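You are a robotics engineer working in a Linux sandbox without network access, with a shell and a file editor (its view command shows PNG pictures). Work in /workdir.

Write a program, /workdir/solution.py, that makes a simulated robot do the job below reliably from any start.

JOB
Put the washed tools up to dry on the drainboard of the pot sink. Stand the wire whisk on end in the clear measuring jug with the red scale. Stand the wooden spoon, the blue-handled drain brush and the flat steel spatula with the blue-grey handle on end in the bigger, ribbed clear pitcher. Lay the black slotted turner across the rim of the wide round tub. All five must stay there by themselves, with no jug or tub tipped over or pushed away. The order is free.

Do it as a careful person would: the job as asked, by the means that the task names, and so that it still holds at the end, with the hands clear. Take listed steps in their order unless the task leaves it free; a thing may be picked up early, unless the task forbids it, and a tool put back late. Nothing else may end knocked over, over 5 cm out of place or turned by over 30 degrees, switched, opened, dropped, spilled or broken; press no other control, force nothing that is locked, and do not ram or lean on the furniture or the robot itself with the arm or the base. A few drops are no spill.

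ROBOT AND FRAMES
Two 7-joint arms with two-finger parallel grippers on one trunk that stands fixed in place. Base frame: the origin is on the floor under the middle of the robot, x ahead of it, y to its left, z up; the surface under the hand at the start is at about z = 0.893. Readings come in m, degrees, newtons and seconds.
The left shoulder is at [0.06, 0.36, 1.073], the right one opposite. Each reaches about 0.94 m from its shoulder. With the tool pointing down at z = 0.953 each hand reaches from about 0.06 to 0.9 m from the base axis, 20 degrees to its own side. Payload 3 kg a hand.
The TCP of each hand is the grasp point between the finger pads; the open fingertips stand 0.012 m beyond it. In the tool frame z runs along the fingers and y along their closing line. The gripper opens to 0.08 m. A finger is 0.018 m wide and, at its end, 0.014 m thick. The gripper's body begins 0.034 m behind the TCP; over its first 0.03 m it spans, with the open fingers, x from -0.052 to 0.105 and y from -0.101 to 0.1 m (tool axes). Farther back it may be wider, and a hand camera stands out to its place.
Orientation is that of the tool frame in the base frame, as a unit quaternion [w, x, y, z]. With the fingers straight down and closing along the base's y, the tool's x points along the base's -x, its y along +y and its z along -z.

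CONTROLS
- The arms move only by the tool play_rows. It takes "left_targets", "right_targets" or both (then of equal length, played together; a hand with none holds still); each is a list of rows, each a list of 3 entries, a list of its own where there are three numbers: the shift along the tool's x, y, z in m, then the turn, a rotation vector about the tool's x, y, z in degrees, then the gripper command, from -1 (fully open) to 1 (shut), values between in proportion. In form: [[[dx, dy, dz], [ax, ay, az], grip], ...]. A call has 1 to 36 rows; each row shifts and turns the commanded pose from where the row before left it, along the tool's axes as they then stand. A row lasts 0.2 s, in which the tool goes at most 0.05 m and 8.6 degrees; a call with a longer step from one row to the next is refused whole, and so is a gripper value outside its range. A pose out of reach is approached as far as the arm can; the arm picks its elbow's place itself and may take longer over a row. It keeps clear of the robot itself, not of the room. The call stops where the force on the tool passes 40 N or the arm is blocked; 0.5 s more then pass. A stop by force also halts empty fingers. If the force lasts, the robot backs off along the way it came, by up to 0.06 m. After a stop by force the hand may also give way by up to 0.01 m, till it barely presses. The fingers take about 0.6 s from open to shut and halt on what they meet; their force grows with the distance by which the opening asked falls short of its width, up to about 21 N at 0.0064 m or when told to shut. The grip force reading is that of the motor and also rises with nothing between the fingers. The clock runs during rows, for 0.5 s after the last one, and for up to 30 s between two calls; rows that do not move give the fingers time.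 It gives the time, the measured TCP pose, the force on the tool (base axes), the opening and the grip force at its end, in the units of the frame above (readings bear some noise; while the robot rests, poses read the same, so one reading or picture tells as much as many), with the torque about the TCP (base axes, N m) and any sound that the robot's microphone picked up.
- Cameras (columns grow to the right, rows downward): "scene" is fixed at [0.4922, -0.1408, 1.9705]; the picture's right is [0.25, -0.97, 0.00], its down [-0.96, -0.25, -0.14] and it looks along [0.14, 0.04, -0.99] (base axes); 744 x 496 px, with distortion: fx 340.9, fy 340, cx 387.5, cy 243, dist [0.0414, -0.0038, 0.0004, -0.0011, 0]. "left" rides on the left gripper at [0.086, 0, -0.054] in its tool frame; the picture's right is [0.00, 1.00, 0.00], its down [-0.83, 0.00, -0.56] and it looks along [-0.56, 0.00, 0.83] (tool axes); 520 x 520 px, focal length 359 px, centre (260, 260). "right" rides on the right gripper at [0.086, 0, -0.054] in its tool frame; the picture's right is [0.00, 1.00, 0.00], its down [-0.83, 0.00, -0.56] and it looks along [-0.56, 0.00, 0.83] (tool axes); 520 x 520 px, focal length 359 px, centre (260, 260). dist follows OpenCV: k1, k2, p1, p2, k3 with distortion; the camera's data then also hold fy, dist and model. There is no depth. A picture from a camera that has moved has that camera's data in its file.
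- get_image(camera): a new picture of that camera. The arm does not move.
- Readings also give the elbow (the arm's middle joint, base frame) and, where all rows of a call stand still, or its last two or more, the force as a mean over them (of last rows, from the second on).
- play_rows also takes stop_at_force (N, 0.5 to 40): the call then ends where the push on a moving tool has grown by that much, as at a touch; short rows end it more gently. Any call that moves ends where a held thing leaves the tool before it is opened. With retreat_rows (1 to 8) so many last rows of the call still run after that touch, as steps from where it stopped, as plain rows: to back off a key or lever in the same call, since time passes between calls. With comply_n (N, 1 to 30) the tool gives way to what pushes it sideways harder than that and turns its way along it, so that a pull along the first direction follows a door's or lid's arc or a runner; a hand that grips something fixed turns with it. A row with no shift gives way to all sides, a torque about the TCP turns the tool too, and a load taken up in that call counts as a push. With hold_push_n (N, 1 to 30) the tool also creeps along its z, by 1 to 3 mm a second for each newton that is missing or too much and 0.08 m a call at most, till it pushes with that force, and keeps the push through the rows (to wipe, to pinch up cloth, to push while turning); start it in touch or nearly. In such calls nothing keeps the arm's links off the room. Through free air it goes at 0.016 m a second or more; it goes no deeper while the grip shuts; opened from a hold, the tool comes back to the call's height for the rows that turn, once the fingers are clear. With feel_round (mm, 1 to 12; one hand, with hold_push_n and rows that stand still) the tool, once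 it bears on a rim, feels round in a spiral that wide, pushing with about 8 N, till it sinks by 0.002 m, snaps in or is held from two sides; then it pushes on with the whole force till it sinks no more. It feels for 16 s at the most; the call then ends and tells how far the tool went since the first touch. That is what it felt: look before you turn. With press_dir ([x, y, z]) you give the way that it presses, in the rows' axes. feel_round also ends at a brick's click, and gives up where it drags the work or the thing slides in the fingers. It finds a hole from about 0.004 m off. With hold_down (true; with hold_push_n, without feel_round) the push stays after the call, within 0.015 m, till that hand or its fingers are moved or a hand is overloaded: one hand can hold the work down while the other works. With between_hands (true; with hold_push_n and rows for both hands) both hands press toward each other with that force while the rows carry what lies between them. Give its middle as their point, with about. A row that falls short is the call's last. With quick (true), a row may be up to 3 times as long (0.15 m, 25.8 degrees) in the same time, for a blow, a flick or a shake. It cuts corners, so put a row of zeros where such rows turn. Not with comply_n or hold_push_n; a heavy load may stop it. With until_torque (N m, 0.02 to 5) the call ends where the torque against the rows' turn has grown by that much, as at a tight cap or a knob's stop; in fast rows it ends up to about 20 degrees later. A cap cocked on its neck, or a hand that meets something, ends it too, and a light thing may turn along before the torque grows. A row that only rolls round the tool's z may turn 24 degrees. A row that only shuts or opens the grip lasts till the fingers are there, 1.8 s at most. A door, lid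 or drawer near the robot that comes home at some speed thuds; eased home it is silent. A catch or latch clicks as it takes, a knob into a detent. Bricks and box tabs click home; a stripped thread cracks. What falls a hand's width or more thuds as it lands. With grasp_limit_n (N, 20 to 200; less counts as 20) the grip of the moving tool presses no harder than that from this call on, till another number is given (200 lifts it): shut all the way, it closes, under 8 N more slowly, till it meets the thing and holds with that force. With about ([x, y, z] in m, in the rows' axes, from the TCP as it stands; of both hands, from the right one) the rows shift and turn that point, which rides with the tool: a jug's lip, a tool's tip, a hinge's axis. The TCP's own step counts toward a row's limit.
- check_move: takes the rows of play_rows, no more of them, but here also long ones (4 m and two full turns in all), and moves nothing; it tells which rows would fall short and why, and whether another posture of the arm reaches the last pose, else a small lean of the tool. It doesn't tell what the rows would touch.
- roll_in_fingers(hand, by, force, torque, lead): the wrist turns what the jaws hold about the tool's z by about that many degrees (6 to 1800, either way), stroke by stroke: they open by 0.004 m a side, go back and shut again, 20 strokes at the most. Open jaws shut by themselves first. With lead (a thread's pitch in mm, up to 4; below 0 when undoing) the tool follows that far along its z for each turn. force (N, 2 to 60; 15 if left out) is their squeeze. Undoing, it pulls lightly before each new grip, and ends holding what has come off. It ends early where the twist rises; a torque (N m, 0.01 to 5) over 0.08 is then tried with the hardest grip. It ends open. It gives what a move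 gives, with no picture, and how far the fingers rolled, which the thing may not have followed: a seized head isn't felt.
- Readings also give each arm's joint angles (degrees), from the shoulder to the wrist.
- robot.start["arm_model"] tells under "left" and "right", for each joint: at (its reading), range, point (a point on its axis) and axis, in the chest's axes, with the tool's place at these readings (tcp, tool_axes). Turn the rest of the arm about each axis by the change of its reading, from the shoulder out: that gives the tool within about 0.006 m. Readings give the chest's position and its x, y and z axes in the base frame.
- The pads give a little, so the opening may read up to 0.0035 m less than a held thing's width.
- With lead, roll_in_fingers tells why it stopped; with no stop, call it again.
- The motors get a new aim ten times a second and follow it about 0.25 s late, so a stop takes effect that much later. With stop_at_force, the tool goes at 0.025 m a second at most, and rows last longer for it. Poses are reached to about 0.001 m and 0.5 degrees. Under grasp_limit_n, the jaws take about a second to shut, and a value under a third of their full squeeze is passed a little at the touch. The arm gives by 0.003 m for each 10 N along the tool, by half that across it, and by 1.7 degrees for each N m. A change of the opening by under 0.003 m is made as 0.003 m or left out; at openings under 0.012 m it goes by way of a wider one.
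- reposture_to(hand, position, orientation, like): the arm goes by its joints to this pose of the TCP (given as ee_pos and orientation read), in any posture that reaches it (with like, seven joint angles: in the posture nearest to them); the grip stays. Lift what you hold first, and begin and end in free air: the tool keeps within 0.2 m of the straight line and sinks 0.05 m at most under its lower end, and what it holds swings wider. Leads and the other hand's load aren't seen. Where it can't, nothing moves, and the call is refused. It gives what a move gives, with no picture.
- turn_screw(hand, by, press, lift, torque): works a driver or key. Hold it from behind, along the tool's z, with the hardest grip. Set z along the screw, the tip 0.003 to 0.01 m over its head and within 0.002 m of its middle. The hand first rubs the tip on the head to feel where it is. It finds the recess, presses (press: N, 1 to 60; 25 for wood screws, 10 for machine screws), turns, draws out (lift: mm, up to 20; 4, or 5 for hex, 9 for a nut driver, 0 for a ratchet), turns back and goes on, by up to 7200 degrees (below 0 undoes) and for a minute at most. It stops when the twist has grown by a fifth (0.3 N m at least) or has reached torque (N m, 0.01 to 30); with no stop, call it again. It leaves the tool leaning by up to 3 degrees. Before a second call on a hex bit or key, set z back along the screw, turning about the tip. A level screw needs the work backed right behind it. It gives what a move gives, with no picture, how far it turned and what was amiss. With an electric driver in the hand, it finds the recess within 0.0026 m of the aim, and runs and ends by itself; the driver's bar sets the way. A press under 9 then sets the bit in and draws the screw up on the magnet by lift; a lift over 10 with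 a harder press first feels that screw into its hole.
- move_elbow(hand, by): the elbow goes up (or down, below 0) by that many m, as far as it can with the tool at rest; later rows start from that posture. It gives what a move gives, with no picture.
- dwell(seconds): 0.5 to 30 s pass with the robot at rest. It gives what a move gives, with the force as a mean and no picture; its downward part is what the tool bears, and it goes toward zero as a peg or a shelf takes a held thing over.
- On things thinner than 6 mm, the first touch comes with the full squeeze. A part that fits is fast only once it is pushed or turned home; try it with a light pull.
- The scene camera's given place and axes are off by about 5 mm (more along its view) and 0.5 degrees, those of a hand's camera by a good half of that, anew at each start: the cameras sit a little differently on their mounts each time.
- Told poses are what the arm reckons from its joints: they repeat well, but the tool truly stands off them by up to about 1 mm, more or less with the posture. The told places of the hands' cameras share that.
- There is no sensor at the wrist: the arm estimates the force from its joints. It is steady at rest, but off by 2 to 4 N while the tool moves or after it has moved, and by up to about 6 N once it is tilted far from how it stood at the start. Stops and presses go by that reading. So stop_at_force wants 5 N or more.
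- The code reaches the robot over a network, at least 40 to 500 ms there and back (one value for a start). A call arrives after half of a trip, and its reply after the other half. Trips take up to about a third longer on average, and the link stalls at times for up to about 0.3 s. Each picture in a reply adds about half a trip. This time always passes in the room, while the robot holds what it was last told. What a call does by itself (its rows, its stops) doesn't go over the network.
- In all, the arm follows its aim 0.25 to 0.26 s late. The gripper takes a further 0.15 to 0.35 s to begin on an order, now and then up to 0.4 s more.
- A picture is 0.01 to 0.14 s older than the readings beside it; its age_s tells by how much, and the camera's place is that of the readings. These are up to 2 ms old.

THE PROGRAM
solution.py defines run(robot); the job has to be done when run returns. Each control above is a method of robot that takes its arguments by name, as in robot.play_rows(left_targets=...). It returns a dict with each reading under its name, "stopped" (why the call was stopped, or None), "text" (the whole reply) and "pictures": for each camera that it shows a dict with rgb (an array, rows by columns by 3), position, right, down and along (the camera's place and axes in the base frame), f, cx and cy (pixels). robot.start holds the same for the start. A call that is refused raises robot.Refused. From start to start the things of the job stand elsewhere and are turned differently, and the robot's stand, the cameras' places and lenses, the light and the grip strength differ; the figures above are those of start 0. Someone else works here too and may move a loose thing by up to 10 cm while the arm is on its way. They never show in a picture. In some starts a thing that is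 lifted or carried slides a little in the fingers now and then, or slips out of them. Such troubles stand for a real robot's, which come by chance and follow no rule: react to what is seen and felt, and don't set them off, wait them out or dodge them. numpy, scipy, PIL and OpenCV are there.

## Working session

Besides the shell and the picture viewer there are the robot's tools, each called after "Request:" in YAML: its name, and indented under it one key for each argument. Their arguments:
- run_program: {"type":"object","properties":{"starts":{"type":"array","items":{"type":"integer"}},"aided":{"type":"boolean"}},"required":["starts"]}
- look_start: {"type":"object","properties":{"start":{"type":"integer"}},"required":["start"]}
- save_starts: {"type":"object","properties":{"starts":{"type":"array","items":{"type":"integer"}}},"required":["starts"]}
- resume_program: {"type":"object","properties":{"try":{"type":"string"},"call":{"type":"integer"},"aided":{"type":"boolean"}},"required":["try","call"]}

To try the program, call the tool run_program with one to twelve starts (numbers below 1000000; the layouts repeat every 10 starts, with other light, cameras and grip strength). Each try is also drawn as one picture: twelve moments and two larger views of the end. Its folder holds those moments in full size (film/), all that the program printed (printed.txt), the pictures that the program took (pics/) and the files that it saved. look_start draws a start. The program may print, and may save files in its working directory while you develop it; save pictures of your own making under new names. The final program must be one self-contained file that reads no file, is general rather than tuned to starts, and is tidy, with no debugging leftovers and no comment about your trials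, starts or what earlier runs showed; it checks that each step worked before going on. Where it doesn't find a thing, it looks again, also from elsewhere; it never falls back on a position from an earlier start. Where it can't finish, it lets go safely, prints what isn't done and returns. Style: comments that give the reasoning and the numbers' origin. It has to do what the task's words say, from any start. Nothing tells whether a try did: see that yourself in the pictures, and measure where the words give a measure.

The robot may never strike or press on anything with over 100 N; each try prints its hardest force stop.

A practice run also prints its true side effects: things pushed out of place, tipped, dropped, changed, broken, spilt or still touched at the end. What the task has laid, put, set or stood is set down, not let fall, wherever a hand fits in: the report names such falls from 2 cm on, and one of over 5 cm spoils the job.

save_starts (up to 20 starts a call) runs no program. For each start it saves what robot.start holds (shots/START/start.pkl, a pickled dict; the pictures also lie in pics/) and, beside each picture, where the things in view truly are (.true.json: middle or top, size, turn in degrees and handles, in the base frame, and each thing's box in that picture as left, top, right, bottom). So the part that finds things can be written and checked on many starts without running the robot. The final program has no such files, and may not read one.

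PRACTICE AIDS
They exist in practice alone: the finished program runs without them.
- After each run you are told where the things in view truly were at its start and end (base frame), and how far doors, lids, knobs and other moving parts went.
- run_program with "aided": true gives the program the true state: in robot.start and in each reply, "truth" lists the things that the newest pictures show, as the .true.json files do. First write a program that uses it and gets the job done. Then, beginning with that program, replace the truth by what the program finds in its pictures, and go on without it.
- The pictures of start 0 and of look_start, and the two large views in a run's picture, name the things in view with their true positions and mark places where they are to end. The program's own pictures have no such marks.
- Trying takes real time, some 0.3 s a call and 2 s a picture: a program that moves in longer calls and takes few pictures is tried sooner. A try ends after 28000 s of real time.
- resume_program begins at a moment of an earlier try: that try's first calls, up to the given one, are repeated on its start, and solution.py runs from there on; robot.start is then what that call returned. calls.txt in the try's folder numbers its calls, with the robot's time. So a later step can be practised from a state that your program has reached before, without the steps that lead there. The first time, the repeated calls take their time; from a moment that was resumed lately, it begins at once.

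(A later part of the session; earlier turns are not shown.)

```bash
cd /workdir; cat dev/p_see.py
```

```text
def ramp(x, low, high):
    return np.clip((x - low) / (high - low), 0, 1)


def blur(image, sigma):
    return cv2.GaussianBlur(image, (0, 0), sigma)


class View:
    def __init__(self, camera, picture, near=False):
        self.camera, self.pic, self.near = camera, picture, near
        self.mount(np.zeros(6))
        log = np.log(blur(picture["rgb"].astype(np.float32), 0.8) + 12)
        grey = log.mean(2)

        warm, green = log[..., 0] - log[..., 2], log[..., 1] - (log[..., 0] + log[..., 2]) / 2
        steel = (grey > np.percentile(grey, 35)) & (grey < max(5.5, np.percentile(grey, 60)))
        warm, green = warm - np.median(warm[steel]), green - np.median(green[steel])

        gx, gy = (cv2.Sobel(blur(log, 0.6), cv2.CV_32F, *d) / 8 for d in ((1, 0), (0, 1)))
        lx, ly = gx.mean(2), gy.mean(2)
        grain = np.percentile(np.hypot(lx, ly), 30)
        faint = np.dstack([lx * lx - ly * ly, 2 * lx * ly]) / (lx * lx + ly * ly + (2.5 * grain) ** 2)[..., None]
        power = (gx * gx + gy * gy).mean(2)
        bold = np.dstack([(gx * gx - gy * gy).mean(2), 2 * (gx * gy).mean(2)]) / (power + 0.04 ** 2)[..., None]
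        around = cv2.morphologyEx(grey, cv2.MORPH_CLOSE, np.ones((41, 41), np.uint8))
        ridges = blur(np.abs(grey - blur(grey, 1.3)), 1.0)
        plain = 1 - ramp(np.abs(warm - 0.02), 0.09, 0.18)
        self.maps = {
            "free": np.ones_like(grey), "faint": faint, "bold": bold,
            "wood": ramp(warm, 0.10, 0.30) * ramp(green, -0.06, -0.01) * (1 - 0.6 * ramp(warm, 0.85, 1.05)),
            "bristle": ramp(warm, 0.3, 0.8) * ramp(green, -0.06, -0.01),
            "navy": ramp(-warm, 0.15, 0.30),
            "slate": ramp(-warm, 0.06, 0.13) * (1 - ramp(-warm, 0.26, 0.36)),
            "black": ramp(around - grey, 0.15, 0.40) * plain,
            "wire": ramp(ridges - 2 * np.percentile(ridges, 30), 0.002, 0.016) * plain,
            "red": ramp(blur(-green, 1.5), 0.03, 0.09) * ramp(blur(warm, 1.5), 0.02, 0.10)}
        if near:
            crests = cv2.Canny((1000 * gx).astype(np.int16), (1000 * gy).astype(np.int16), 8, 20, L2gradient=True) > 0
            self.maps["crest"] = bold * (crests * (power + 0.04 ** 2) / (power + 0.015 ** 2))[..., None]
        self.free = np.ones_like(grey)
        self.blurred = {}

    def mount(self, error):
        """Put the camera where it is told to be, plus a shift and a turn (radians) in its own axes."""
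        told = np.array([self.pic[k] for k in ("right", "down", "along")], float).T
        self.place = self.pic["position"] + told @ error[:3]
        self.axes = told @ Rot.from_rotvec(error[3:]).as_matrix()
        return self

    def shrunk(self, times):
        picture = {**self.pic, **{k: self.pic[k] / times for k in ("f", "fy", "cx", "cy") if k in self.pic}}
        picture["rgb"], free = (cv2.resize(image, None, fx=1 / times, fy=1 / times, interpolation=cv2.INTER_AREA)
                                for image in (self.pic["rgb"], self.free))
        view = View(self.camera, picture, self.near)
        view.place, view.axes, view.free = self.place, self.axes, free
        return view

    def hiding(self, balls):
        """This view with whatever lies behind the balls (rows of x, y, z, radius) blanked out."""
        view = copy.copy(self)
        view.free, view.blurred = self.free.copy(), {}
        depths = (balls[:, :3] - self.place) @ self.axes[:, 2]
        for (u, v), depth, radius in zip(self.project(balls[:, :3]), depths, balls[:, 3]):
            if depth > 1.5 * radius and max(abs(u), abs(v)) < 2000:
                cv2.circle(view.free, (int(u), int(v)), int(self.pic["f"] * radius / depth) + 2, 0, -1)
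        return view

    def project(self, pts):
        local = ((pts - self.place).reshape(-1, 3) @ self.axes).astype(np.float32)
        depth = np.maximum(local[:, 2], 0.01)
        x, y, pic = local[:, 0] / depth, local[:, 1] / depth, self.pic
        if pic.get("dist") is not None:
            k1, k2, p1, p2, k3 = map(float, pic["dist"])
            r2 = np.minimum(x * x + y * y, 3)
            gain = 1 + r2 * (k1 + r2 * (k2 + r2 * k3))
            x, y = x * gain + 2 * p1 * x * y + p2 * (r2 + 2 * x * x), y * gain + p1 * (r2 + 2 * y * y) + 2 * p2 * x * y
        uv = np.stack([x * pic["f"] + (pic["cx"] - 0.5), y * pic.get("fy", pic["f"]) + (pic["cy"] - 0.5)], -1)
        return uv.reshape(*pts.shape[:-1], 2)

    def sample(self, name, uv, sigma):
        """The map, blurred by sigma pixels, at uv (fits, ..., 2); one row for each fit."""
        if (name, sigma) not in self.blurred:
            self.blurred[name, sigma] = blur((self.maps[name].T * self.free.T).T.astype(np.float32), sigma)
        uv = np.clip(uv, -9, 9999).astype(np.float32).reshape(len(uv), -1, 2)
        return cv2.remap(self.blurred[name, sigma], uv, None, cv2.INTER_LINEAR, borderValue=0)

    def share(self, name, pts, sigma):
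        return self.sample(name, self.project(pts), sigma).mean(1)

    def along(self, name, lines, sigma):
        """How well the picture's edges follow each piece of the polylines (fits, lines, points, 3): -1 to 1."""
        uv = self.project(lines)
        d = np.diff(uv, axis=2).reshape(len(uv), -1, 2)
        field = self.sample(name, (uv[:, :, 1:] + uv[:, :, :-1]) / 2, sigma)
        dx, dy = d[..., 0], d[..., 1]
        return (field[..., 0] * (dy * dy - dx * dx) - field[..., 1] * 2 * dx * dy) / (dx * dx + dy * dy + 0.3)


def far(views):
    return [view for view in views if not view.near]


RNG = np.random.default_rng(0)


def refine(score, x, spread, rounds=6, n=240):
    """Cross-entropy search for the top of score near x."""
    x, shape = np.array(x, float), np.diag(np.square(spread, dtype=float))
    best, top = x, -np.inf
    for _ in range(rounds):
        trials = RNG.multivariate_normal(x, shape, n, method="cholesky")
        trials[0], trials[1] = best, x
        values = score(trials)
        order = np.argsort(-values)[:n // 10]
        best, top = trials[order[0]], values[order[0]]
        x = trials[order].mean(0)
        shape = 0.8 * np.atleast_2d(np.cov(trials[order].T)) + 0.2 * shape
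    return best, float(top)


def peaks(score, trials, scale, count):
    """The best trials that differ from each other by more than scale."""
    values = np.concatenate([score(trials[k:k + 3000]) for k in range(0, len(trials), 3000)])
    found = []
    for _ in range(count):
        k = np.argmax(values)
        if values[k] == -np.inf:
            break
        found.append(trials[k])
        values[(np.abs(trials - trials[k]) < scale).all(1)] = -np.inf
    return found


def find_corner(views):
    t = np.linspace(0, 1, 16)[:, None]
    pieces = [((0, -0.05, RAIL_HEIGHT), -0.5 * Y, side * RAIL_RADIUS) for side in (-1, 1)]
    pieces += [((0.05, 0, RAIL_HEIGHT), 0.55 * X, side * RAIL_RADIUS) for side in (-1, 1)]
    pieces += [((DEPTH, -0.05, 1.065), -0.5 * Y, 0), ((0.05, -WIDTH, BOARD), 0.53 * X, 0)]

    def score(xy):
        total = 0
        for view in views:
            starts = [at_height(xy, 0) + start for start, _, _ in pieces]
            lines = [(a + out * unit(np.cross(d, a - view.place)))[:, None] + t * d for a, (_, d, out) in zip(starts, pieces)]
            total += view.along("bold", np.stack(lines, 1), 1.2).mean(1) / len(views)
        return total

    start = peaks(score, grid(np.arange(0.05, 0.5, 0.006), np.arange(0, 0.6, 0.006)), 0.03, 1)[0]
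    return refine(score, start, (0.005, 0.005), 3)


def per_view(total, seen, views):
    """A score's mean over the views, in which a hidden or cut-off part counts little against the fit."""
    return total / (0.75 * seen + 0.25 * len(views))


def ring(radius, z, degrees):
    return np.asarray(radius)[..., None] * bearing(degrees) + np.asarray(z)[..., None] * Z


HANDLES = {"pitcher": [(68, 153), (95, 152), (112, 135), (119, 100), (115, 70), (100, 42), (75, 28), (60, 28)],
           "jug": [(58, 113), (72, 115), (85, 114), (96, 100), (99, 80), (100, 60), (100, 45), (100, 28)]}


def vessel_score(views, vessel, fits, sigma):
    """fits: rows of x, y and, if it is to count, the handle's azimuth."""
    origin = np.column_stack([fits[:, :2], np.full(len(fits), BOARD)])[:, None, None]
    turn = np.linspace(0, 360, 33)
    circles = origin + np.stack([ring(vessel.rim + 0.001, vessel.height, turn), ring(vessel.base - 0.001, vessel.floor, turn)])
    flare = (vessel.rim - vessel.base) / vessel.height
    total = seen = 0
    for view in views:
        seen += view.share("free", circles[:, :, ::3], 1.0)
        to_camera = view.place - origin[:, 0, 0]
        reach = np.hypot(to_camera[:, 0], to_camera[:, 1])
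        half = np.degrees(np.arccos(np.clip((vessel.base + flare * to_camera[:, 2]) / reach, 0, 1)))
        sides = np.degrees(np.arctan2(to_camera[:, 1], to_camera[:, 0]))[:, None] + half[:, None] * (-1, 1)
        z = np.linspace(0.01, vessel.height - 0.01, 7)
        walls = origin + ring(vessel.base + flare * z, z, sides[..., None] + 0 * z)
        total += 0.75 * view.along("faint", circles, sigma).mean(1) + 0.25 * view.along("faint", walls, sigma).mean(1)
        if fits.shape[1] < 3 or not vessel.handle:
            continue
        yaw = fits[:, 2, None, None]
        r, z = np.array(HANDLES[vessel.name]).T / 1000
        total += 0.25 * view.along("faint", origin + ring(r, z, yaw + 0 * z), 2.0).mean(1)
        if vessel.name == "pitcher":
            z = np.linspace(0.025, 0.13, 4)
            ribs = origin + ring(vessel.base + flare * z + 0.001, z, yaw + np.arange(0, 360, 22.5)[:, None] + 0 * z)
            total += 0.6 * view.along("faint", ribs, sigma).mean(1)
        z = np.linspace(0.035, 0.118, 5)
        scale = origin + ring(0.040 + 0.11 * z, z, yaw + np.array([-110, -97, -84])[:, None] + 0 * z)
        red = view.share("red", scale, 1.5)
        total += 0.4 * red if vessel.name == "jug" else -0.2 * red
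    return per_view(total, seen, views)


def find_vessel(views, vessel, spots, known=None):
    starts = [] if known is None else [known]
    for xy in peaks(lambda f: vessel_score(views, vessel, f, 2.0), spots, 0.02, 6):
        xy, _ = refine(lambda f: vessel_score(views, vessel, f, 1.2), xy, (0.004, 0.004), 2, 80)
        turns = np.column_stack([np.tile(xy, (120, 1)), np.arange(0, 360, 3)])
        starts.append(turns[np.argmax(vessel_score(views, vessel, turns, 1.2))])
    fits = [refine(lambda f: vessel_score(views, vessel, f, 1.0), start, (0.003, 0.003, 3), 3, 100) for start in starts]
    return max(fits, key=lambda f: f[1])


COLOURS = {"whisk": [("wire", -130, 140)], "spoon": [("wood", -150, 150)], "brush": [("navy", -160, 75), ("bristle", 110, 160)],
           "spatula": [("slate", -177, -37)], "turner": [("black", -164, 163)]}
INNER_EDGES = {"whisk": (-125, 130, (-0.55, 0, 0.55)), "turner": (102, 145, (-0.5, -0.17, 0.17, 0.5))}


def tool_score(views, tool, c, A, sigma):
    """c (fits, 3), A (fits, 3, 3): the tool's middles and axes."""
    lengths = np.tile(np.linalg.norm(np.diff(tool.outline, axis=0), axis=1).clip(0.004), 2)
    coloured = sum(b - a for _, a, b in COLOURS[tool.name])
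    upright = A[:, 2, 0] < UPRIGHT
    total = seen = 0
    for view in views:
        seen += view.share("free", c[:, None] + tool.s[::3, None] * A[:, None, :, 0], 1.0)
        normal = np.cross(A[:, :, 0], unit(c - view.place))
        across = unit(normal)
        flat, thick = ((across * A[:, :, k]).sum(1, keepdims=True) for k in (1, 2))
        pixel = np.linalg.norm(c - view.place, axis=1, keepdims=True) / view.pic["f"]

        def points(s, w, t, shares, beyond=0.0):
            half = np.hypot(w * flat, t * thick) + beyond
            spine = c[:, None] + s[:, None] * A[:, None, :, 0]
            return np.stack([spine + (k * half)[..., None] * across[:, None] for k in shares], 1)

        score = 0.5 * view.along("bold", points(*tool.outline.T, (-1, 1)), sigma) @ lengths / lengths.sum()
        girth = np.full(5, 0.012)
        onward = [points(end * (tool.half + np.linspace(0.008, 0.08, 5)), girth, girth, (-1, 0, 1)) for end in (-1, 1)]
        score -= 0.7 * ~upright * view.along("bold", np.concatenate(onward, 1), sigma).clip(0).mean(1)
        if tool.name in INNER_EDGES:
            a, b, shares = INNER_EDGES[tool.name]
            s = np.linspace(a, b, (b - a) // 20 + 2) / 1000
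            score += 0.15 * view.along("bold", points(s, *tool.section(s), shares), sigma).mean(1)
        for name, a, b in COLOURS[tool.name]:
            s = np.linspace(a + 4, b - 4, 14) / 1000
            ends = np.array([a - 16, a - 8, b + 8, b + 16]) / 1000
            inside = view.share(name, points(s, *tool.section(s), (-0.8, 0, 0.8) if name == "wire" else (-0.5, 0.5)), sigma)
            beside = view.share(name, points(s, *tool.section(s), (-1, 1), 0.002 + 3 * pixel), sigma)
            beyond = view.share(name, points(ends, 0 * ends, 0 * ends, (0,)), sigma)
            score += 0.5 * (inside - 0.8 * beside - 0.2 * beyond) * (b - a) / coloured
        total += score * np.where(upright, np.linalg.norm(normal, axis=1) / 0.7, 1)
    return per_view(total, seen, views)


def polish(score, start, spread, rounds=3, n=140):
    x, _ = refine(lambda f: score(f, 2.0), start, spread, rounds, n)
    return refine(lambda f: score(f, 1.0), x, np.multiply(spread, 0.4), rounds + 1, n)


def best_pose(views, tool, poses, doubt, trials, spread):
    """The best fit and its score in a family of poses; poses and doubt take rows of the family's numbers."""
    def score(fits, sigma):
        c, A = poses(fits)
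        return tool_score(views, tool, c, A, sigma) - doubt(fits, c[:, None] + 0.9 * tool.s[::3, None] * A[:, None, :, 0])

    starts = peaks(lambda f: score(f, 2.5), trials, np.multiply(spread, 4), 3)
    x, top = max((polish(score, start, spread) for start in starts), key=lambda f: f[1])
    (c,), (A,) = poses(x[None])
    return Record(pose=(c, A), score=top)


def find_lying(views, world, tool, spots, rises=((0, 0),)):
    """Fits: x, y, yaw and how far the handle's end and the head's end are off the board."""
    def poses(fits):
        return tool.lying(fits[:, :2], fits[:, 2], np.abs(fits[:, 3:]))

    def doubt(fits, spine):
        walls = [VESSELS[n].gap(place, spine).min(1) < 0.004 for n, place in world.vessels.items() if not np.any(rises)]
        return 0.3 * ((world.furniture_gap(spine) - tool.section(0.9 * tool.s[::3])[0]).min(1) < -0.012) + 0.1 * np.any(walls, 0)

    name, a, b = COLOURS[tool.name][0]
    middle = {"whisk": -0.075, "turner": -0.105}.get(tool.name, (a + b) / 2000)
    trials = []
    for rise in rises:
        if tool.name in world.tools:
            c, A = world.tools[tool.name]
            trials.append([(*c[:2], azimuth(A[:, 0]), *rise)])
        (c,), (A,) = poses(np.array([[0, 0, 0, *rise]], float))
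        reach, _, height = c + middle * A[:, 0]
        marks = at_height(spots, height)
        strength = sum(v.share(name, marks[:, None], 1.5) for v in views) - 3 * (world.furniture_gap(marks) < 0.005)
        strong = spots[np.argsort(-strength)[:(300 if name in ("wire", "black") else 100) // int(np.sqrt(len(rises)))]]
        trials += [np.column_stack([strong - reach * bearing(yaw)[:2], np.tile([yaw, *rise], (len(strong), 1))])
                   for yaw in np.arange(0, 360, 7.5)]
    play = 0.012 if len(rises) > 1 else 1e-5
    return best_pose(views, tool, poses, doubt, np.concatenate(trials), (0.008, 0.008, 4, play, play))


def find_standing(views, tool, vessel, place):
    """Fits: where the tool's line meets the vessel's floor and its mouth, the turn about that line, and the foot's rise."""
    def poses(fits):
        foot = at_height(place[:2] + fits[:, :2], BOARD + vessel.floor + np.abs(fits[:, 5]))
        down = unit(foot - at_height(place[:2] + fits[:, 2:4], BOARD + vessel.height))
        flat = unit(np.cross(down, bearing(fits[:, 4])))
        return foot - tool.half * down, np.stack([down, np.cross(flat, down), flat], -1)

    def doubt(fits, spine):
        outside = (np.hypot(*fits[:, :2].T) - vessel.base).clip(0) + (np.hypot(*fits[:, 2:4].T) - vessel.rim + 0.003).clip(0)
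        return 20 * outside + 2 * np.abs(fits[:, 5])

    turns = (0,) if tool.name in ("whisk", "brush") else (0, 60, 120)
    trials = np.array([(*foot, *mouth, turn, 0) for foot in disc(vessel.base - 0.004, 0.014)
                       for mouth in disc(vessel.rim - 0.002, 0.008) for turn in turns])
    return best_pose(views, tool, poses, doubt, trials, (0.008, 0.008, 0.004, 0.004, 25, 0.004))


def close_up_score(view, tool, c, A, sigma):
    """The length of the tool's outline that lies on edges of the holding hand's picture, as a share of 800 pixels."""
    s, w, t = tool.traced(0.003).T
    across = unit(np.cross(A[:, :, 0], c - view.place))
    spine = c[:, None] + s[:, None] * A[:, None, :, 0] + tool.bulge * t[:, None] * np.cross(A[:, :, 0], across)[:, None]
    lines = np.stack([spine + side * w[:, None] * across[:, None] for side in (-1, 1)], 1)
    lengths = np.linalg.norm(np.diff(view.project(lines).clip(0, len(view.free)), axis=2), axis=-1).reshape(len(c), -1)
    return ((2.5 * sigma * view.along("crest", lines, sigma) - 0.2) * lengths).sum(1) / 800


def find_held(views, tool, hand, held):
    """The tool's pose in the hand. Fits: how far it has swivelled between the pads, slid along itself and moved along
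    the fingers, and the sideways shift and turn by which the camera, this close, sees it off the middle."""
    def poses(fits):
        turn = Rot.from_rotvec(np.radians(fits[:, :1] * Y + fits[:, 4:] * Z)).as_matrix()
        grip = held[0] - (held[0] @ held[1][:, 0]) * held[1][:, 0]
        arm = held[0] - grip + fits[:, 1:2] * held[1][:, 0]
        return grip + fits[:, 2:3] * Z + fits[:, 3:4] * Y + np.einsum("nij,nj->ni", turn, arm), turn @ held[1]

    def score(fits, sigma):
        c, A = poses(fits)
        c, A = hand[0] + c @ hand[1].T, hand[1] @ A
        return (sum(close_up_score(view, tool, c, A, 1.2 * sigma ** 2) for view in views if view.near)
                + tool_score(far(views), tool, c, A, sigma) - np.abs(fits) @ (0.002, 3, 10, 0, 0.01))

    spread = np.array([1.2, 0.005, 0.002, 0.0015, 0.5])
    _, unchanged = polish(lambda f, sigma: score(f * (0, 0, 0, 1, 1), sigma), np.zeros(5), spread)
    trials = grid(np.arange(-60, 61, 1.5), np.arange(-0.06, 0.061, 0.006), [0], (-0.002, 0, 0.002), [0])
    starts = [np.zeros(5)] + peaks(lambda f: score(f, 2.5), trials, 4 * spread, 3)
    x, top = max((polish(score, start, spread, 5, 240) for start in starts), key=lambda f: f[1])
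    DEBUG_HELD[:] = unchanged, top, x
    if top < unchanged + 0.1:
        return held
    (c,), (A,) = poses(x[None] * (1, 1, 1, 0, 0))
    return c, A


DEBUG_HELD = []
MOUNT_PLAY = {"scene": (0.005, 0.005, 0.010, 0.009, 0.009, 0.009), "left": (0.003, 0.003, 0.004, 0.005, 0.005, 0.005)}
MOUNT_PLAY["right"] = MOUNT_PLAY["left"]


def mount_errors(views, world, errors):
    """Least squares for how each camera sits off its told place, from where the things appear in each view."""
    shifts = grid(*[np.arange(-0.02, 0.0201, 0.001)] * 2)
    cameras, names = list(MOUNT_PLAY), [*world.vessels, *world.tools]
    play = np.concatenate([*MOUNT_PLAY.values(), np.full(2 * len(names), 0.02)])
    blocks = []
    for view, (k, name) in itertools.product(views, enumerate(names)):
        view.mount(errors[view.camera])
        if name in VESSELS:
            x, y, _ = world.vessels[name]
            middle = np.array([x, y, BOARD + VESSELS[name].height / 2])
            values = vessel_score([view], VESSELS[name], world.vessels[name] + np.pad(shifts, ((0, 0), (0, 1))), 1.0)
        else:
            middle, A = world.tools[name]
            values = tool_score([view], TOOLS[name], middle + np.pad(shifts, ((0, 0), (0, 1))), np.tile(A, (len(shifts), 1, 1)), 1.0)
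        if values.max() < 0.35:
            continue
        weights = np.exp((values - values.max()) / 0.03)
        seen = np.average(shifts, 0, weights)
        white = np.linalg.cholesky(np.linalg.inv(np.cov(shifts.T, aweights=weights, bias=True) + 0.001 ** 2 * np.eye(2))).T
        ray = middle - view.place
        onto_board = np.column_stack([np.eye(2), -ray[:2] / ray[2]])
        by_camera = -onto_board @ np.hstack([view.axes, np.cross(view.axes.T, ray).T])
        row = np.zeros((2, len(play) + 1))
        at = 6 * cameras.index(view.camera)
        row[:, at:at + 6], row[:, 18 + 2 * k:20 + 2 * k] = by_camera, np.eye(2)
        row[:, -1] = seen + by_camera @ errors[view.camera]
        blocks.append(white @ row)
    blocks, trust = np.reshape(blocks, (-1, 2, len(play) + 1)), 1
    for _ in range(5):
        rows = np.vstack([*(blocks * trust), np.pad(np.diag(1 / play), ((0, 0), (0, 1)))])
        x = np.linalg.lstsq(rows[:, :-1], rows[:, -1], rcond=None)[0]
        trust = 1 / np.sqrt(1 + np.square(blocks @ np.append(x, -1)).sum(1) / 4)[:, None, None]
    return dict(zip(cameras, x[:18].reshape(3, 6)))
```

```bash
cd /workdir; cat dev/p_plan.py
```

```text
NO_WAY = 100
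SWING_STEPS = 26
HOVER, LIFT = 0.05, 0.10
REACH = 0.935
EASY = 11


def shifted(pose, by):
    return pose[0] + by, pose[1]


def stack(paths):
    return np.array([[p for p, _ in path] for path in paths]), np.array([[R for _, R in path] for path in paths])


def chain(start, *legs):
    path = []
    for pose, n in legs:
        path += between(path[-1] if path else start, pose, n)
    return path


def swings(a, b, arches=(0.05,)):
    """Paths from pose a to b: a turn about the vertical, either way round, with the tilt that is left, over an arch."""
    yaw = wrap(azimuth(b[1][:, 1]) - azimuth(a[1][:, 1]))
    t = np.arange(1, SWING_STEPS + 1)[:, None] / SWING_STEPS
    (p,), (R,) = stack([between(a, (b[0], rot(Z, -yaw) @ b[1]), SWING_STEPS)])
    return [list(zip(p + arch * np.sin(np.pi * t) * Z, Rot.from_rotvec(np.radians(turn) * t * Z).as_matrix() @ R))
            for turn in ([yaw] if abs(yaw) < 45 else [yaw, yaw - 360 * np.sign(yaw)]) for arch in arches]


def in_hand(hand, pose):
    return hand[1].T @ (pose[0] - hand[0]), hand[1].T @ pose[1]


def out_of_hand(hand, held):
    return hand[0] + hand[1] @ held[0], hand[1] @ held[1]


def hand_gap(world, poses, opening):
    balls = np.vstack([HAND, finger_balls(opening)])
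    pts = in_world(poses, balls[:, :3])
    over_board = pts[..., :len(HAND), 2] - HAND[:, 3] - BOARD
    return np.minimum((world.gap(pts) - balls[:, 3]).min(-1), over_board.min(-1))


def crowding(gap, wanted, least):
    """A cost that sets in below the wanted gap, is 1 where nothing is left, and forbids gaps under the least."""
    return np.square((1 - gap / wanted).clip(0)) + NO_WAY * (gap < least)


def rated(world, arm, q, options, opening, tool=None, held=None):
    """The options (.way through the air, then .close, all of one length) with the cost of following them, cheapest first."""
    p, R = stack([o.way + o.close for o in options])
    joints, room, links = arm.follow(q, p, R)
    strides = np.degrees(np.abs(np.diff(joints, axis=1)).max(2))
    cost = 3 * crowding(room, 20, 3) + strides.sum(1) / 300 + (strides.max(1) - 20).clip(0) / 5
    live = cost < max(NO_WAY, cost.min() + NO_WAY)
    air = p[live, :len(options[0].way)], R[live, :len(options[0].way)]
    link_gap = np.minimum(world.gap(links[live]), links[live, ..., 2] - BOARD) - Arm.LINK_RADII
    cost[live] += crowding(hand_gap(world, air, opening), 0.035, 0.002).sum(1) + 3 * crowding(link_gap.min((1, 2)), 0.05, 0.008)
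    if tool:
        pts = in_world(air, held[0] + tool.skin[::3] @ held[1].T)
        cost[live] += crowding(np.minimum(world.gap(pts), pts[..., 2] - BOARD).min(-1), 0.035, 0.002).sum(1)
        cost[live] += 2 * (world.corner[1] - WIDTH + 0.03 - pts[..., 1].mean(-1)).clip(0).sum(1)
    for option, extra, end in zip(options, cost, joints[:, -1]):
        option.cost, option.joints = option.cost + extra, end
    return sorted(options, key=lambda o: o.cost)


def grasps(world, tool, aside=None):
    """The best grasp from above for each place on the handle and each side for the camera."""
    c, A = world.tools[tool.name]
    to_stand = aside is None and tool.name != "turner"
    places = [(0.4 * rank, s) for rank, s in enumerate(tool.grip)]
    if to_stand:
        places = [(cost, s) for cost, s in places if tool.half - s > VESSELS[HOME_OF[tool.name]].height + 0.06]
    if aside is not None:
        places = [(15 * abs(s + 0.04), s) for s in np.arange(0.015 - tool.half, tool.half - 0.01, 0.015)
                  if np.ptp(tool.section(s + np.array([-0.012, 0, 0.012]))[0]) < 0.003 and tool.section(s)[0] < 0.016]
    rest, found = world.without(tool.name), []
    tilts = grid((0, 3, -3, 6, -6, 10, -10, 16, -16), (0, 8, -8, 16, -16, 28, -28))
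    for (extra, s), side in itertools.product(places, (-1,) if to_stand else (-1, 1)):
        x, width, spot = side * A[:, 0], 2 * tool.section(s)[0], c + s * A[:, 0]
        y = unit(np.cross(x, Z))
        R = np.column_stack([x, y, np.cross(x, y)]) @ Rot.from_euler("YX", tilts[:, ::-1], degrees=True).as_matrix()
        options = []
        for opening in width + np.array([0.030, 0.020, 0.013]):
            tips = np.array([(a, b * (opening / 2 + 0.010), 0.012) for a in (-0.009, 0.009) for b in (-1, 1)])
            short = ((BOARD + 0.0015 - in_world((spot + 0 * R[:, 0], R), tips)[..., 2].min(1)) / -R[:, 2, 2]).clip(0)
            p = spot - short[:, None] * R[:, :, 2]
            gap = np.min([hand_gap(rest, (p + rise * Z, R), opening) for rise in (0, 0.02, HOVER, LIFT)], 0)
            cost = (extra + np.abs(tilts) @ (0.04, 0.05) + 30 * (width + 0.030 - opening)
                    + 4 * crowding(gap, 0.009, 0.0015) + crowding(0.012 - short, 0.003, 0.001))
            k = np.argmin(cost)
            options.append(Record(pose=(p[k], R[k]), opening=opening, width=width, cost=cost[k], held=in_hand((p[k], R[k]), (c, A)), snags=[]))
        found.append(min(options, key=lambda o: o.cost))
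    return sorted((g for g in found if g.cost < NO_WAY), key=lambda g: g.cost)


def lift_off(world, tool, grasp):
    """Two poses: the tool drawn out from under any rim or handle that overhangs it, then lifted."""
    rest, (p, R) = world.without(tool.name), grasp.pose
    shifts = at_height(disc(0.05, 0.01), 0.01)
    rising = shifts + np.arange(0, LIFT + 0.03, 0.02)[:, None, None] * Z
    own = rest.gap(in_world(world.tools[tool.name], tool.skin[::3]) + rising[:, :, None]).min((0, 2))
    hand = hand_gap(rest, (p + rising, R), grasp.width).min(0)
    best = shifts[np.argmin(crowding(own, 0.008, -1) + crowding(hand, 0.008, -1) + 10 * np.hypot(*shifts.T[:2]))]
    return [(p + best, R), (p + at_height(best[:2], LIFT), R)]


def reaches(stance, grasp, lift):
    above = shifted(grasp.pose, LIFT * Z)
    cost = grasp.cost + 8 * sum(np.linalg.norm(grasp.pose[0] - spot) < 0.03 for spot in stance.balks)
    options = [Record(way=way, close=chain(above, (grasp.pose, 3), (lift[0], 1), (lift[1], 3)), cost=cost)
               for way in swings(stance.pose, above, (0, 0.08))]
    return rated(stance.world, stance.arm, stance.joints, options, grasp.opening)


def leaning(tool, held, upright, toward, angles):
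    """Hand poses that tilt the tool about its foot, which stays as high as it is."""
    skin = held[0] + tool.skin @ held[1].T
    pivot = held[0] + (tool.half - 0.02) * held[1][:, 0]
    R = Rot.from_rotvec(np.radians(angles)[:, None] * bearing(toward + 90)).as_matrix() @ upright[1]
    p = upright[0] + upright[1] @ pivot - R @ pivot
    p[:, 2] += in_world(upright, skin)[:, 2].min() - in_world((p, R), skin)[..., 2].min(1)
    return p, R


def stretch(p):
    """A cost for places of the TCP near the end of the nearer arm's reach."""
    return 6 * crowding(REACH - np.min([np.linalg.norm(p - s, axis=-1) for s in SHOULDERS.values()], 0), 0.03, 0)


def way_in(world, tool, load, heading, rest_near):
    """With the tool upright and the fingers on this heading: where its foot is best brought down, and where best left."""
    vessel, (middle, axes) = VESSELS[HOME_OF[tool.name]], load.held
    place = world.vessels[vessel.name]
    R = np.column_stack([Z, bearing(heading - 90), bearing(heading)]) @ carry_over(axes[:, 0], -X)
    feet = at_height(place[:2] + disc(vessel.base - 0.01, 0.004), BOARD + vessel.floor + 0.001)
    hands = feet + tool.half * Z - R @ middle
    head = feet[:, None] + (tool.head * (0, 1, 1)) @ (R @ axes).T + np.arange(0.015, 0.24, 0.02)[:, None, None, None] * Z
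    gap = np.minimum(world.without(vessel.name).gap(head).min((0, 2)), vessel.room(place, head[0]).min(1))
    tight = 10 * crowding(gap, 0.009, -0.004) + stretch(hands)
    cramped = 5 * crowding(hand_gap(world, (hands, R), load.opening), 0.015, 0.003)
    entering = tight + 100 * (0.025 - gap.clip(0, 0.025))
    entering += sum(4 * crowding(np.linalg.norm((feet - spot)[:, :2], axis=1), 0.025, 0) for spot in load.snags)
    entry = rest = np.argmin(entering + cramped)
    cost = entering[entry]
    if rest_near is not None:
        resting = tight + 100 * np.linalg.norm(feet[:, :2] - rest_near, axis=1)
        rest = np.argmin(resting + cramped)
        cost += resting[rest]
    return Record(bottom=(hands[entry], R), rest=(hands[rest], R), gaps=gap[[entry, rest]], cost=cost)


def stands(world, tool, load):
    """Ways to lower the tool head first into its vessel and lean it on the rim."""
    held, vessel = load.held, VESSELS[HOME_OF[tool.name]]
    place, outside, put = world.vessels[vessel.name], world.without(vessel.name), world.put
    to_come = any(HOME_OF[n] == vessel.name for n in set(TOOLS) - put - {tool.name})
    facing = azimuth(place[:2] - SHOULDERS["right"][:2])
    rest_near, slack = (place[:2] + 0.013 * bearing(facing)[:2], 0.002) if to_come else (None, 0.005)
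    skin = held[0] + tool.skin @ held[1].T

    def squeeze(path, things, steps, allowed):
        (p,), (R,) = stack([path])
        return (5 * crowding(hand_gap(world, (p, R), load.opening).min(), 0.02, 0.003)
                + 4 * crowding(things.gap(in_world((p[:steps], R[:steps]), skin)).min() - min(allowed, 0), 0.006, -0.002))

    found = []
    for heading in facing + np.arange(-90, 91, 15):
        way = way_in(world, tool, load, heading, rest_near)
        cost = way.cost + abs(wrap(heading - facing)) / (40 if to_come else 120)
        if cost > NO_WAY / 2:
            continue
        leans = []
        for toward in heading + np.arange(-180, 180, 15):
            start = shifted(way.rest, -(not to_come) * max(way.gaps[1] - 0.005, 0) * bearing(toward))
            p, R = leaning(tool, held, start, toward, np.arange(0, 36.0))
            pts = in_world((p, R), skin)
            at_rim = np.abs(pts[..., 2] - BOARD - vessel.height + 0.02) < 0.025
            n = max(np.argmax(np.append(np.where(at_rim, vessel.room(place, pts), 1).min(1) < slack, True)) - 1, 0)
            lean, up = (p[n], R[n]), -R[n] @ held[1][:, 0]
            clear = shifted(lean, 0.01 * Z - 0.07 * lean[1][:, 2])
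            tail = chain(way.bottom, (lean, 3), (clear, 3))
            extra = squeeze([way.bottom] + tail, outside, 4, way.gaps[1]) + stretch(lean[0])
            extra += 1.5 * (1 - np.cos(np.radians(azimuth(up) - facing))) if to_come else 0.4 * (1 - np.cos(np.radians(azimuth(up) - heading)))
            extra += 8 * crowding(np.hypot(*up[:2]), 0.17, 0)
            if vessel.name == "pitcher" and "jug" in world.vessels and "whisk" not in put:
                extra += 3 * max(0, 1 - abs(wrap(azimuth(up) - azimuth(world.vessels["jug"] - place))) / 70)
            leans.append(Record(lean=lean, clear=clear, tail=tail, cost=cost + extra))
        tips = np.array([0, -15, 15])
        for tip_by, *tipped in zip(tips, *leaning(tool, held, way.bottom, heading, tips)):
            above = shifted(tipped, (vessel.height + 0.025) * Z)
            before = shifted(above, -0.13 * bearing(heading))
            lead = chain(before, (above, 5), (way.bottom, 5))
            extra = squeeze(lead, world, len(lead), way.gaps[0]) + abs(tip_by) / 30
            found += [Record(before=before, above=above, bottom=way.bottom, lean=o.lean, clear=o.clear, close=lead + o.tail, cost=o.cost + extra)
                      for o in sorted(leans, key=lambda o: o.cost)[:3]]
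    return found


def lays(world, tool, load, aside):
    """Ways to lay the tool across the tub's rim, or else on a free part of the board."""
    held, opening, on_tub = load.held, load.opening, aside is None
    if on_tub:
        tub = VESSELS["tub"]
        yaw, along, across = grid(np.arange(0, 360, 10), (0, 0.012, -0.012, 0.024, -0.024), (0, 0.02, -0.02)).T
        xy = world.vessels["tub"][:2] + (along[:, None] * bearing(yaw) + across[:, None] * bearing(yaw + 90))[:, :2]
        c, A = tool.lying(xy, yaw, np.full((len(yaw), 2), tub.height))
        cost = 3000 * along ** 2 + 30 * np.abs(across)
    else:
        spots = world.spots(0.03, 0.12)
        k, yaw = grid(np.arange(len(spots)), np.arange(0, 360, 30)).T
        c, A = tool.lying(spots[k], yaw, np.zeros((len(yaw), 2)))
        cost = 3 * (1 - np.cos(np.radians(yaw - aside))) + 3 * np.linalg.norm(spots[k] - world.corner - (0.26, -0.28), axis=1)
        cost += 4 * crowding(world.gap(c - (tool.half + 0.02) * A[:, :, 0] + 0.07 * Z), 0.06, 0)
    R = A @ held[1].T
    p = c - R @ held[0]
    pts = in_world((c, A), tool.skin[::3])
    rest = world.without("tub") if on_tub else world
    cost += 6 * crowding(np.min([rest.gap(pts + rise * Z).min(1) for rise in (0, 0.03, 0.06)], 0), 0.03, 0.004)
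    cost += 4 * crowding(np.minimum(hand_gap(rest, (p, R), opening), hand_gap(world, (p + 0.04 * Z, R), opening)), 0.025, 0.003)
    if on_tub:
        # The hand still has to get at the tools that lie near the tub.
        for name in set(world.tools) - world.put:
            for grasp in grasps(world, TOOLS[name])[:1]:
                balls = in_world(grasp.pose, HAND[:, :3])
                reach = np.linalg.norm(pts[:, :, None, :2] - balls[:, :2], axis=-1) - HAND[:, 3]
                cost += 4 * crowding(reach.min((1, 2)).clip(0), 0.02, -1)
    found = []
    for turn in np.unique(yaw):
        k = np.argmin(np.where(yaw == turn, cost, np.inf))
        bottom = p[k], R[k]
        above = shifted(bottom, 0.06 * Z)
        found.append(Record(before=above, above=above, bottom=bottom, lean=bottom, clear=above, close=chain(above, (bottom, 2)), cost=cost[k]))
    return found


def placings(world, tool, load, aside):
    rest = world.without(tool.name)
    found = stands(rest, tool, load) if aside is None and tool.name != "turner" else lays(rest, tool, load, aside)
    return sorted((o for o in found if o.cost < NO_WAY / 2), key=lambda o: o.cost)


def first_passable(stance, options, limit, lead=(), asks=6):
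    """The first of the options under the limit that the robot's own check passes, after the lead."""
    return next((o for o in options[:asks] if o.cost < limit and stance.can_follow([*lead, *o.way, *o.close])), None)


def best_carry(stance, tool, load, ends, limit=NO_WAY / 2, reach=None):
    """The cheapest of the placings, with a way to it, that costs less than the limit, or None."""
    joints, here, lead = (reach.joints, reach.close[-1], reach.way) if reach else (stance.joints, stance.pose, ())
    best = None
    for k in range(0, len(ends), 20):
        if ends[k].cost + 0.5 > limit:
            break
        options = [Record(**vars(o), way=way) for o in ends[k:k + 20] for way in swings(here, o.before, (0.02, 0.11))]
        options = rated(stance.world.without(tool.name), stance.arm, joints, options, load.opening, tool, load.held)
        option = first_passable(stance, options, limit, lead)
        if option:
            best, limit = option, option.cost
    return best


def best_plan(world, stances, tool, aside=None):
    """The cheapest arm and grasp with which the tool can also be put away (or aside), or None."""
    best, limit = None, NO_WAY / 2
    for grasp in grasps(world, tool, aside)[:4]:
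        if grasp.cost + 6 > limit:
            break
        lift, ends = lift_off(world, tool, grasp), placings(world, tool, grasp, aside)
        for stance in stances:
            reach = first_passable(stance, reaches(stance, grasp, lift), limit)
            carry = reach and best_carry(stance, tool, grasp, ends, limit - reach.cost, reach)
            if carry:
                limit = reach.cost + carry.cost
                best = Record(tool=tool, hand=stance.arm.side, grasp=grasp, way=reach.way, lift=lift, carry=carry, aside=aside, cost=limit)
    return best


def best_step(world, stances, tool):
    """The plan to put the tool away or, where that is hard and goes better from a new place, to lay it aside first."""
    best = best_plan(world, stances, tool)
    for yaw in (0, 180, 60, -60):
        if best and best.cost < EASY:
            break
        first, then = best_plan(world, stances, tool, yaw), world.without()
        if first:
            then.tools[tool.name] = out_of_hand(first.carry.bottom, first.grasp.held)
            second = best_plan(then, stances, tool)
            if second and (not best or first.cost + second.cost + 4 < best.cost):
                best = first
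                best.cost += second.cost
    return best
```

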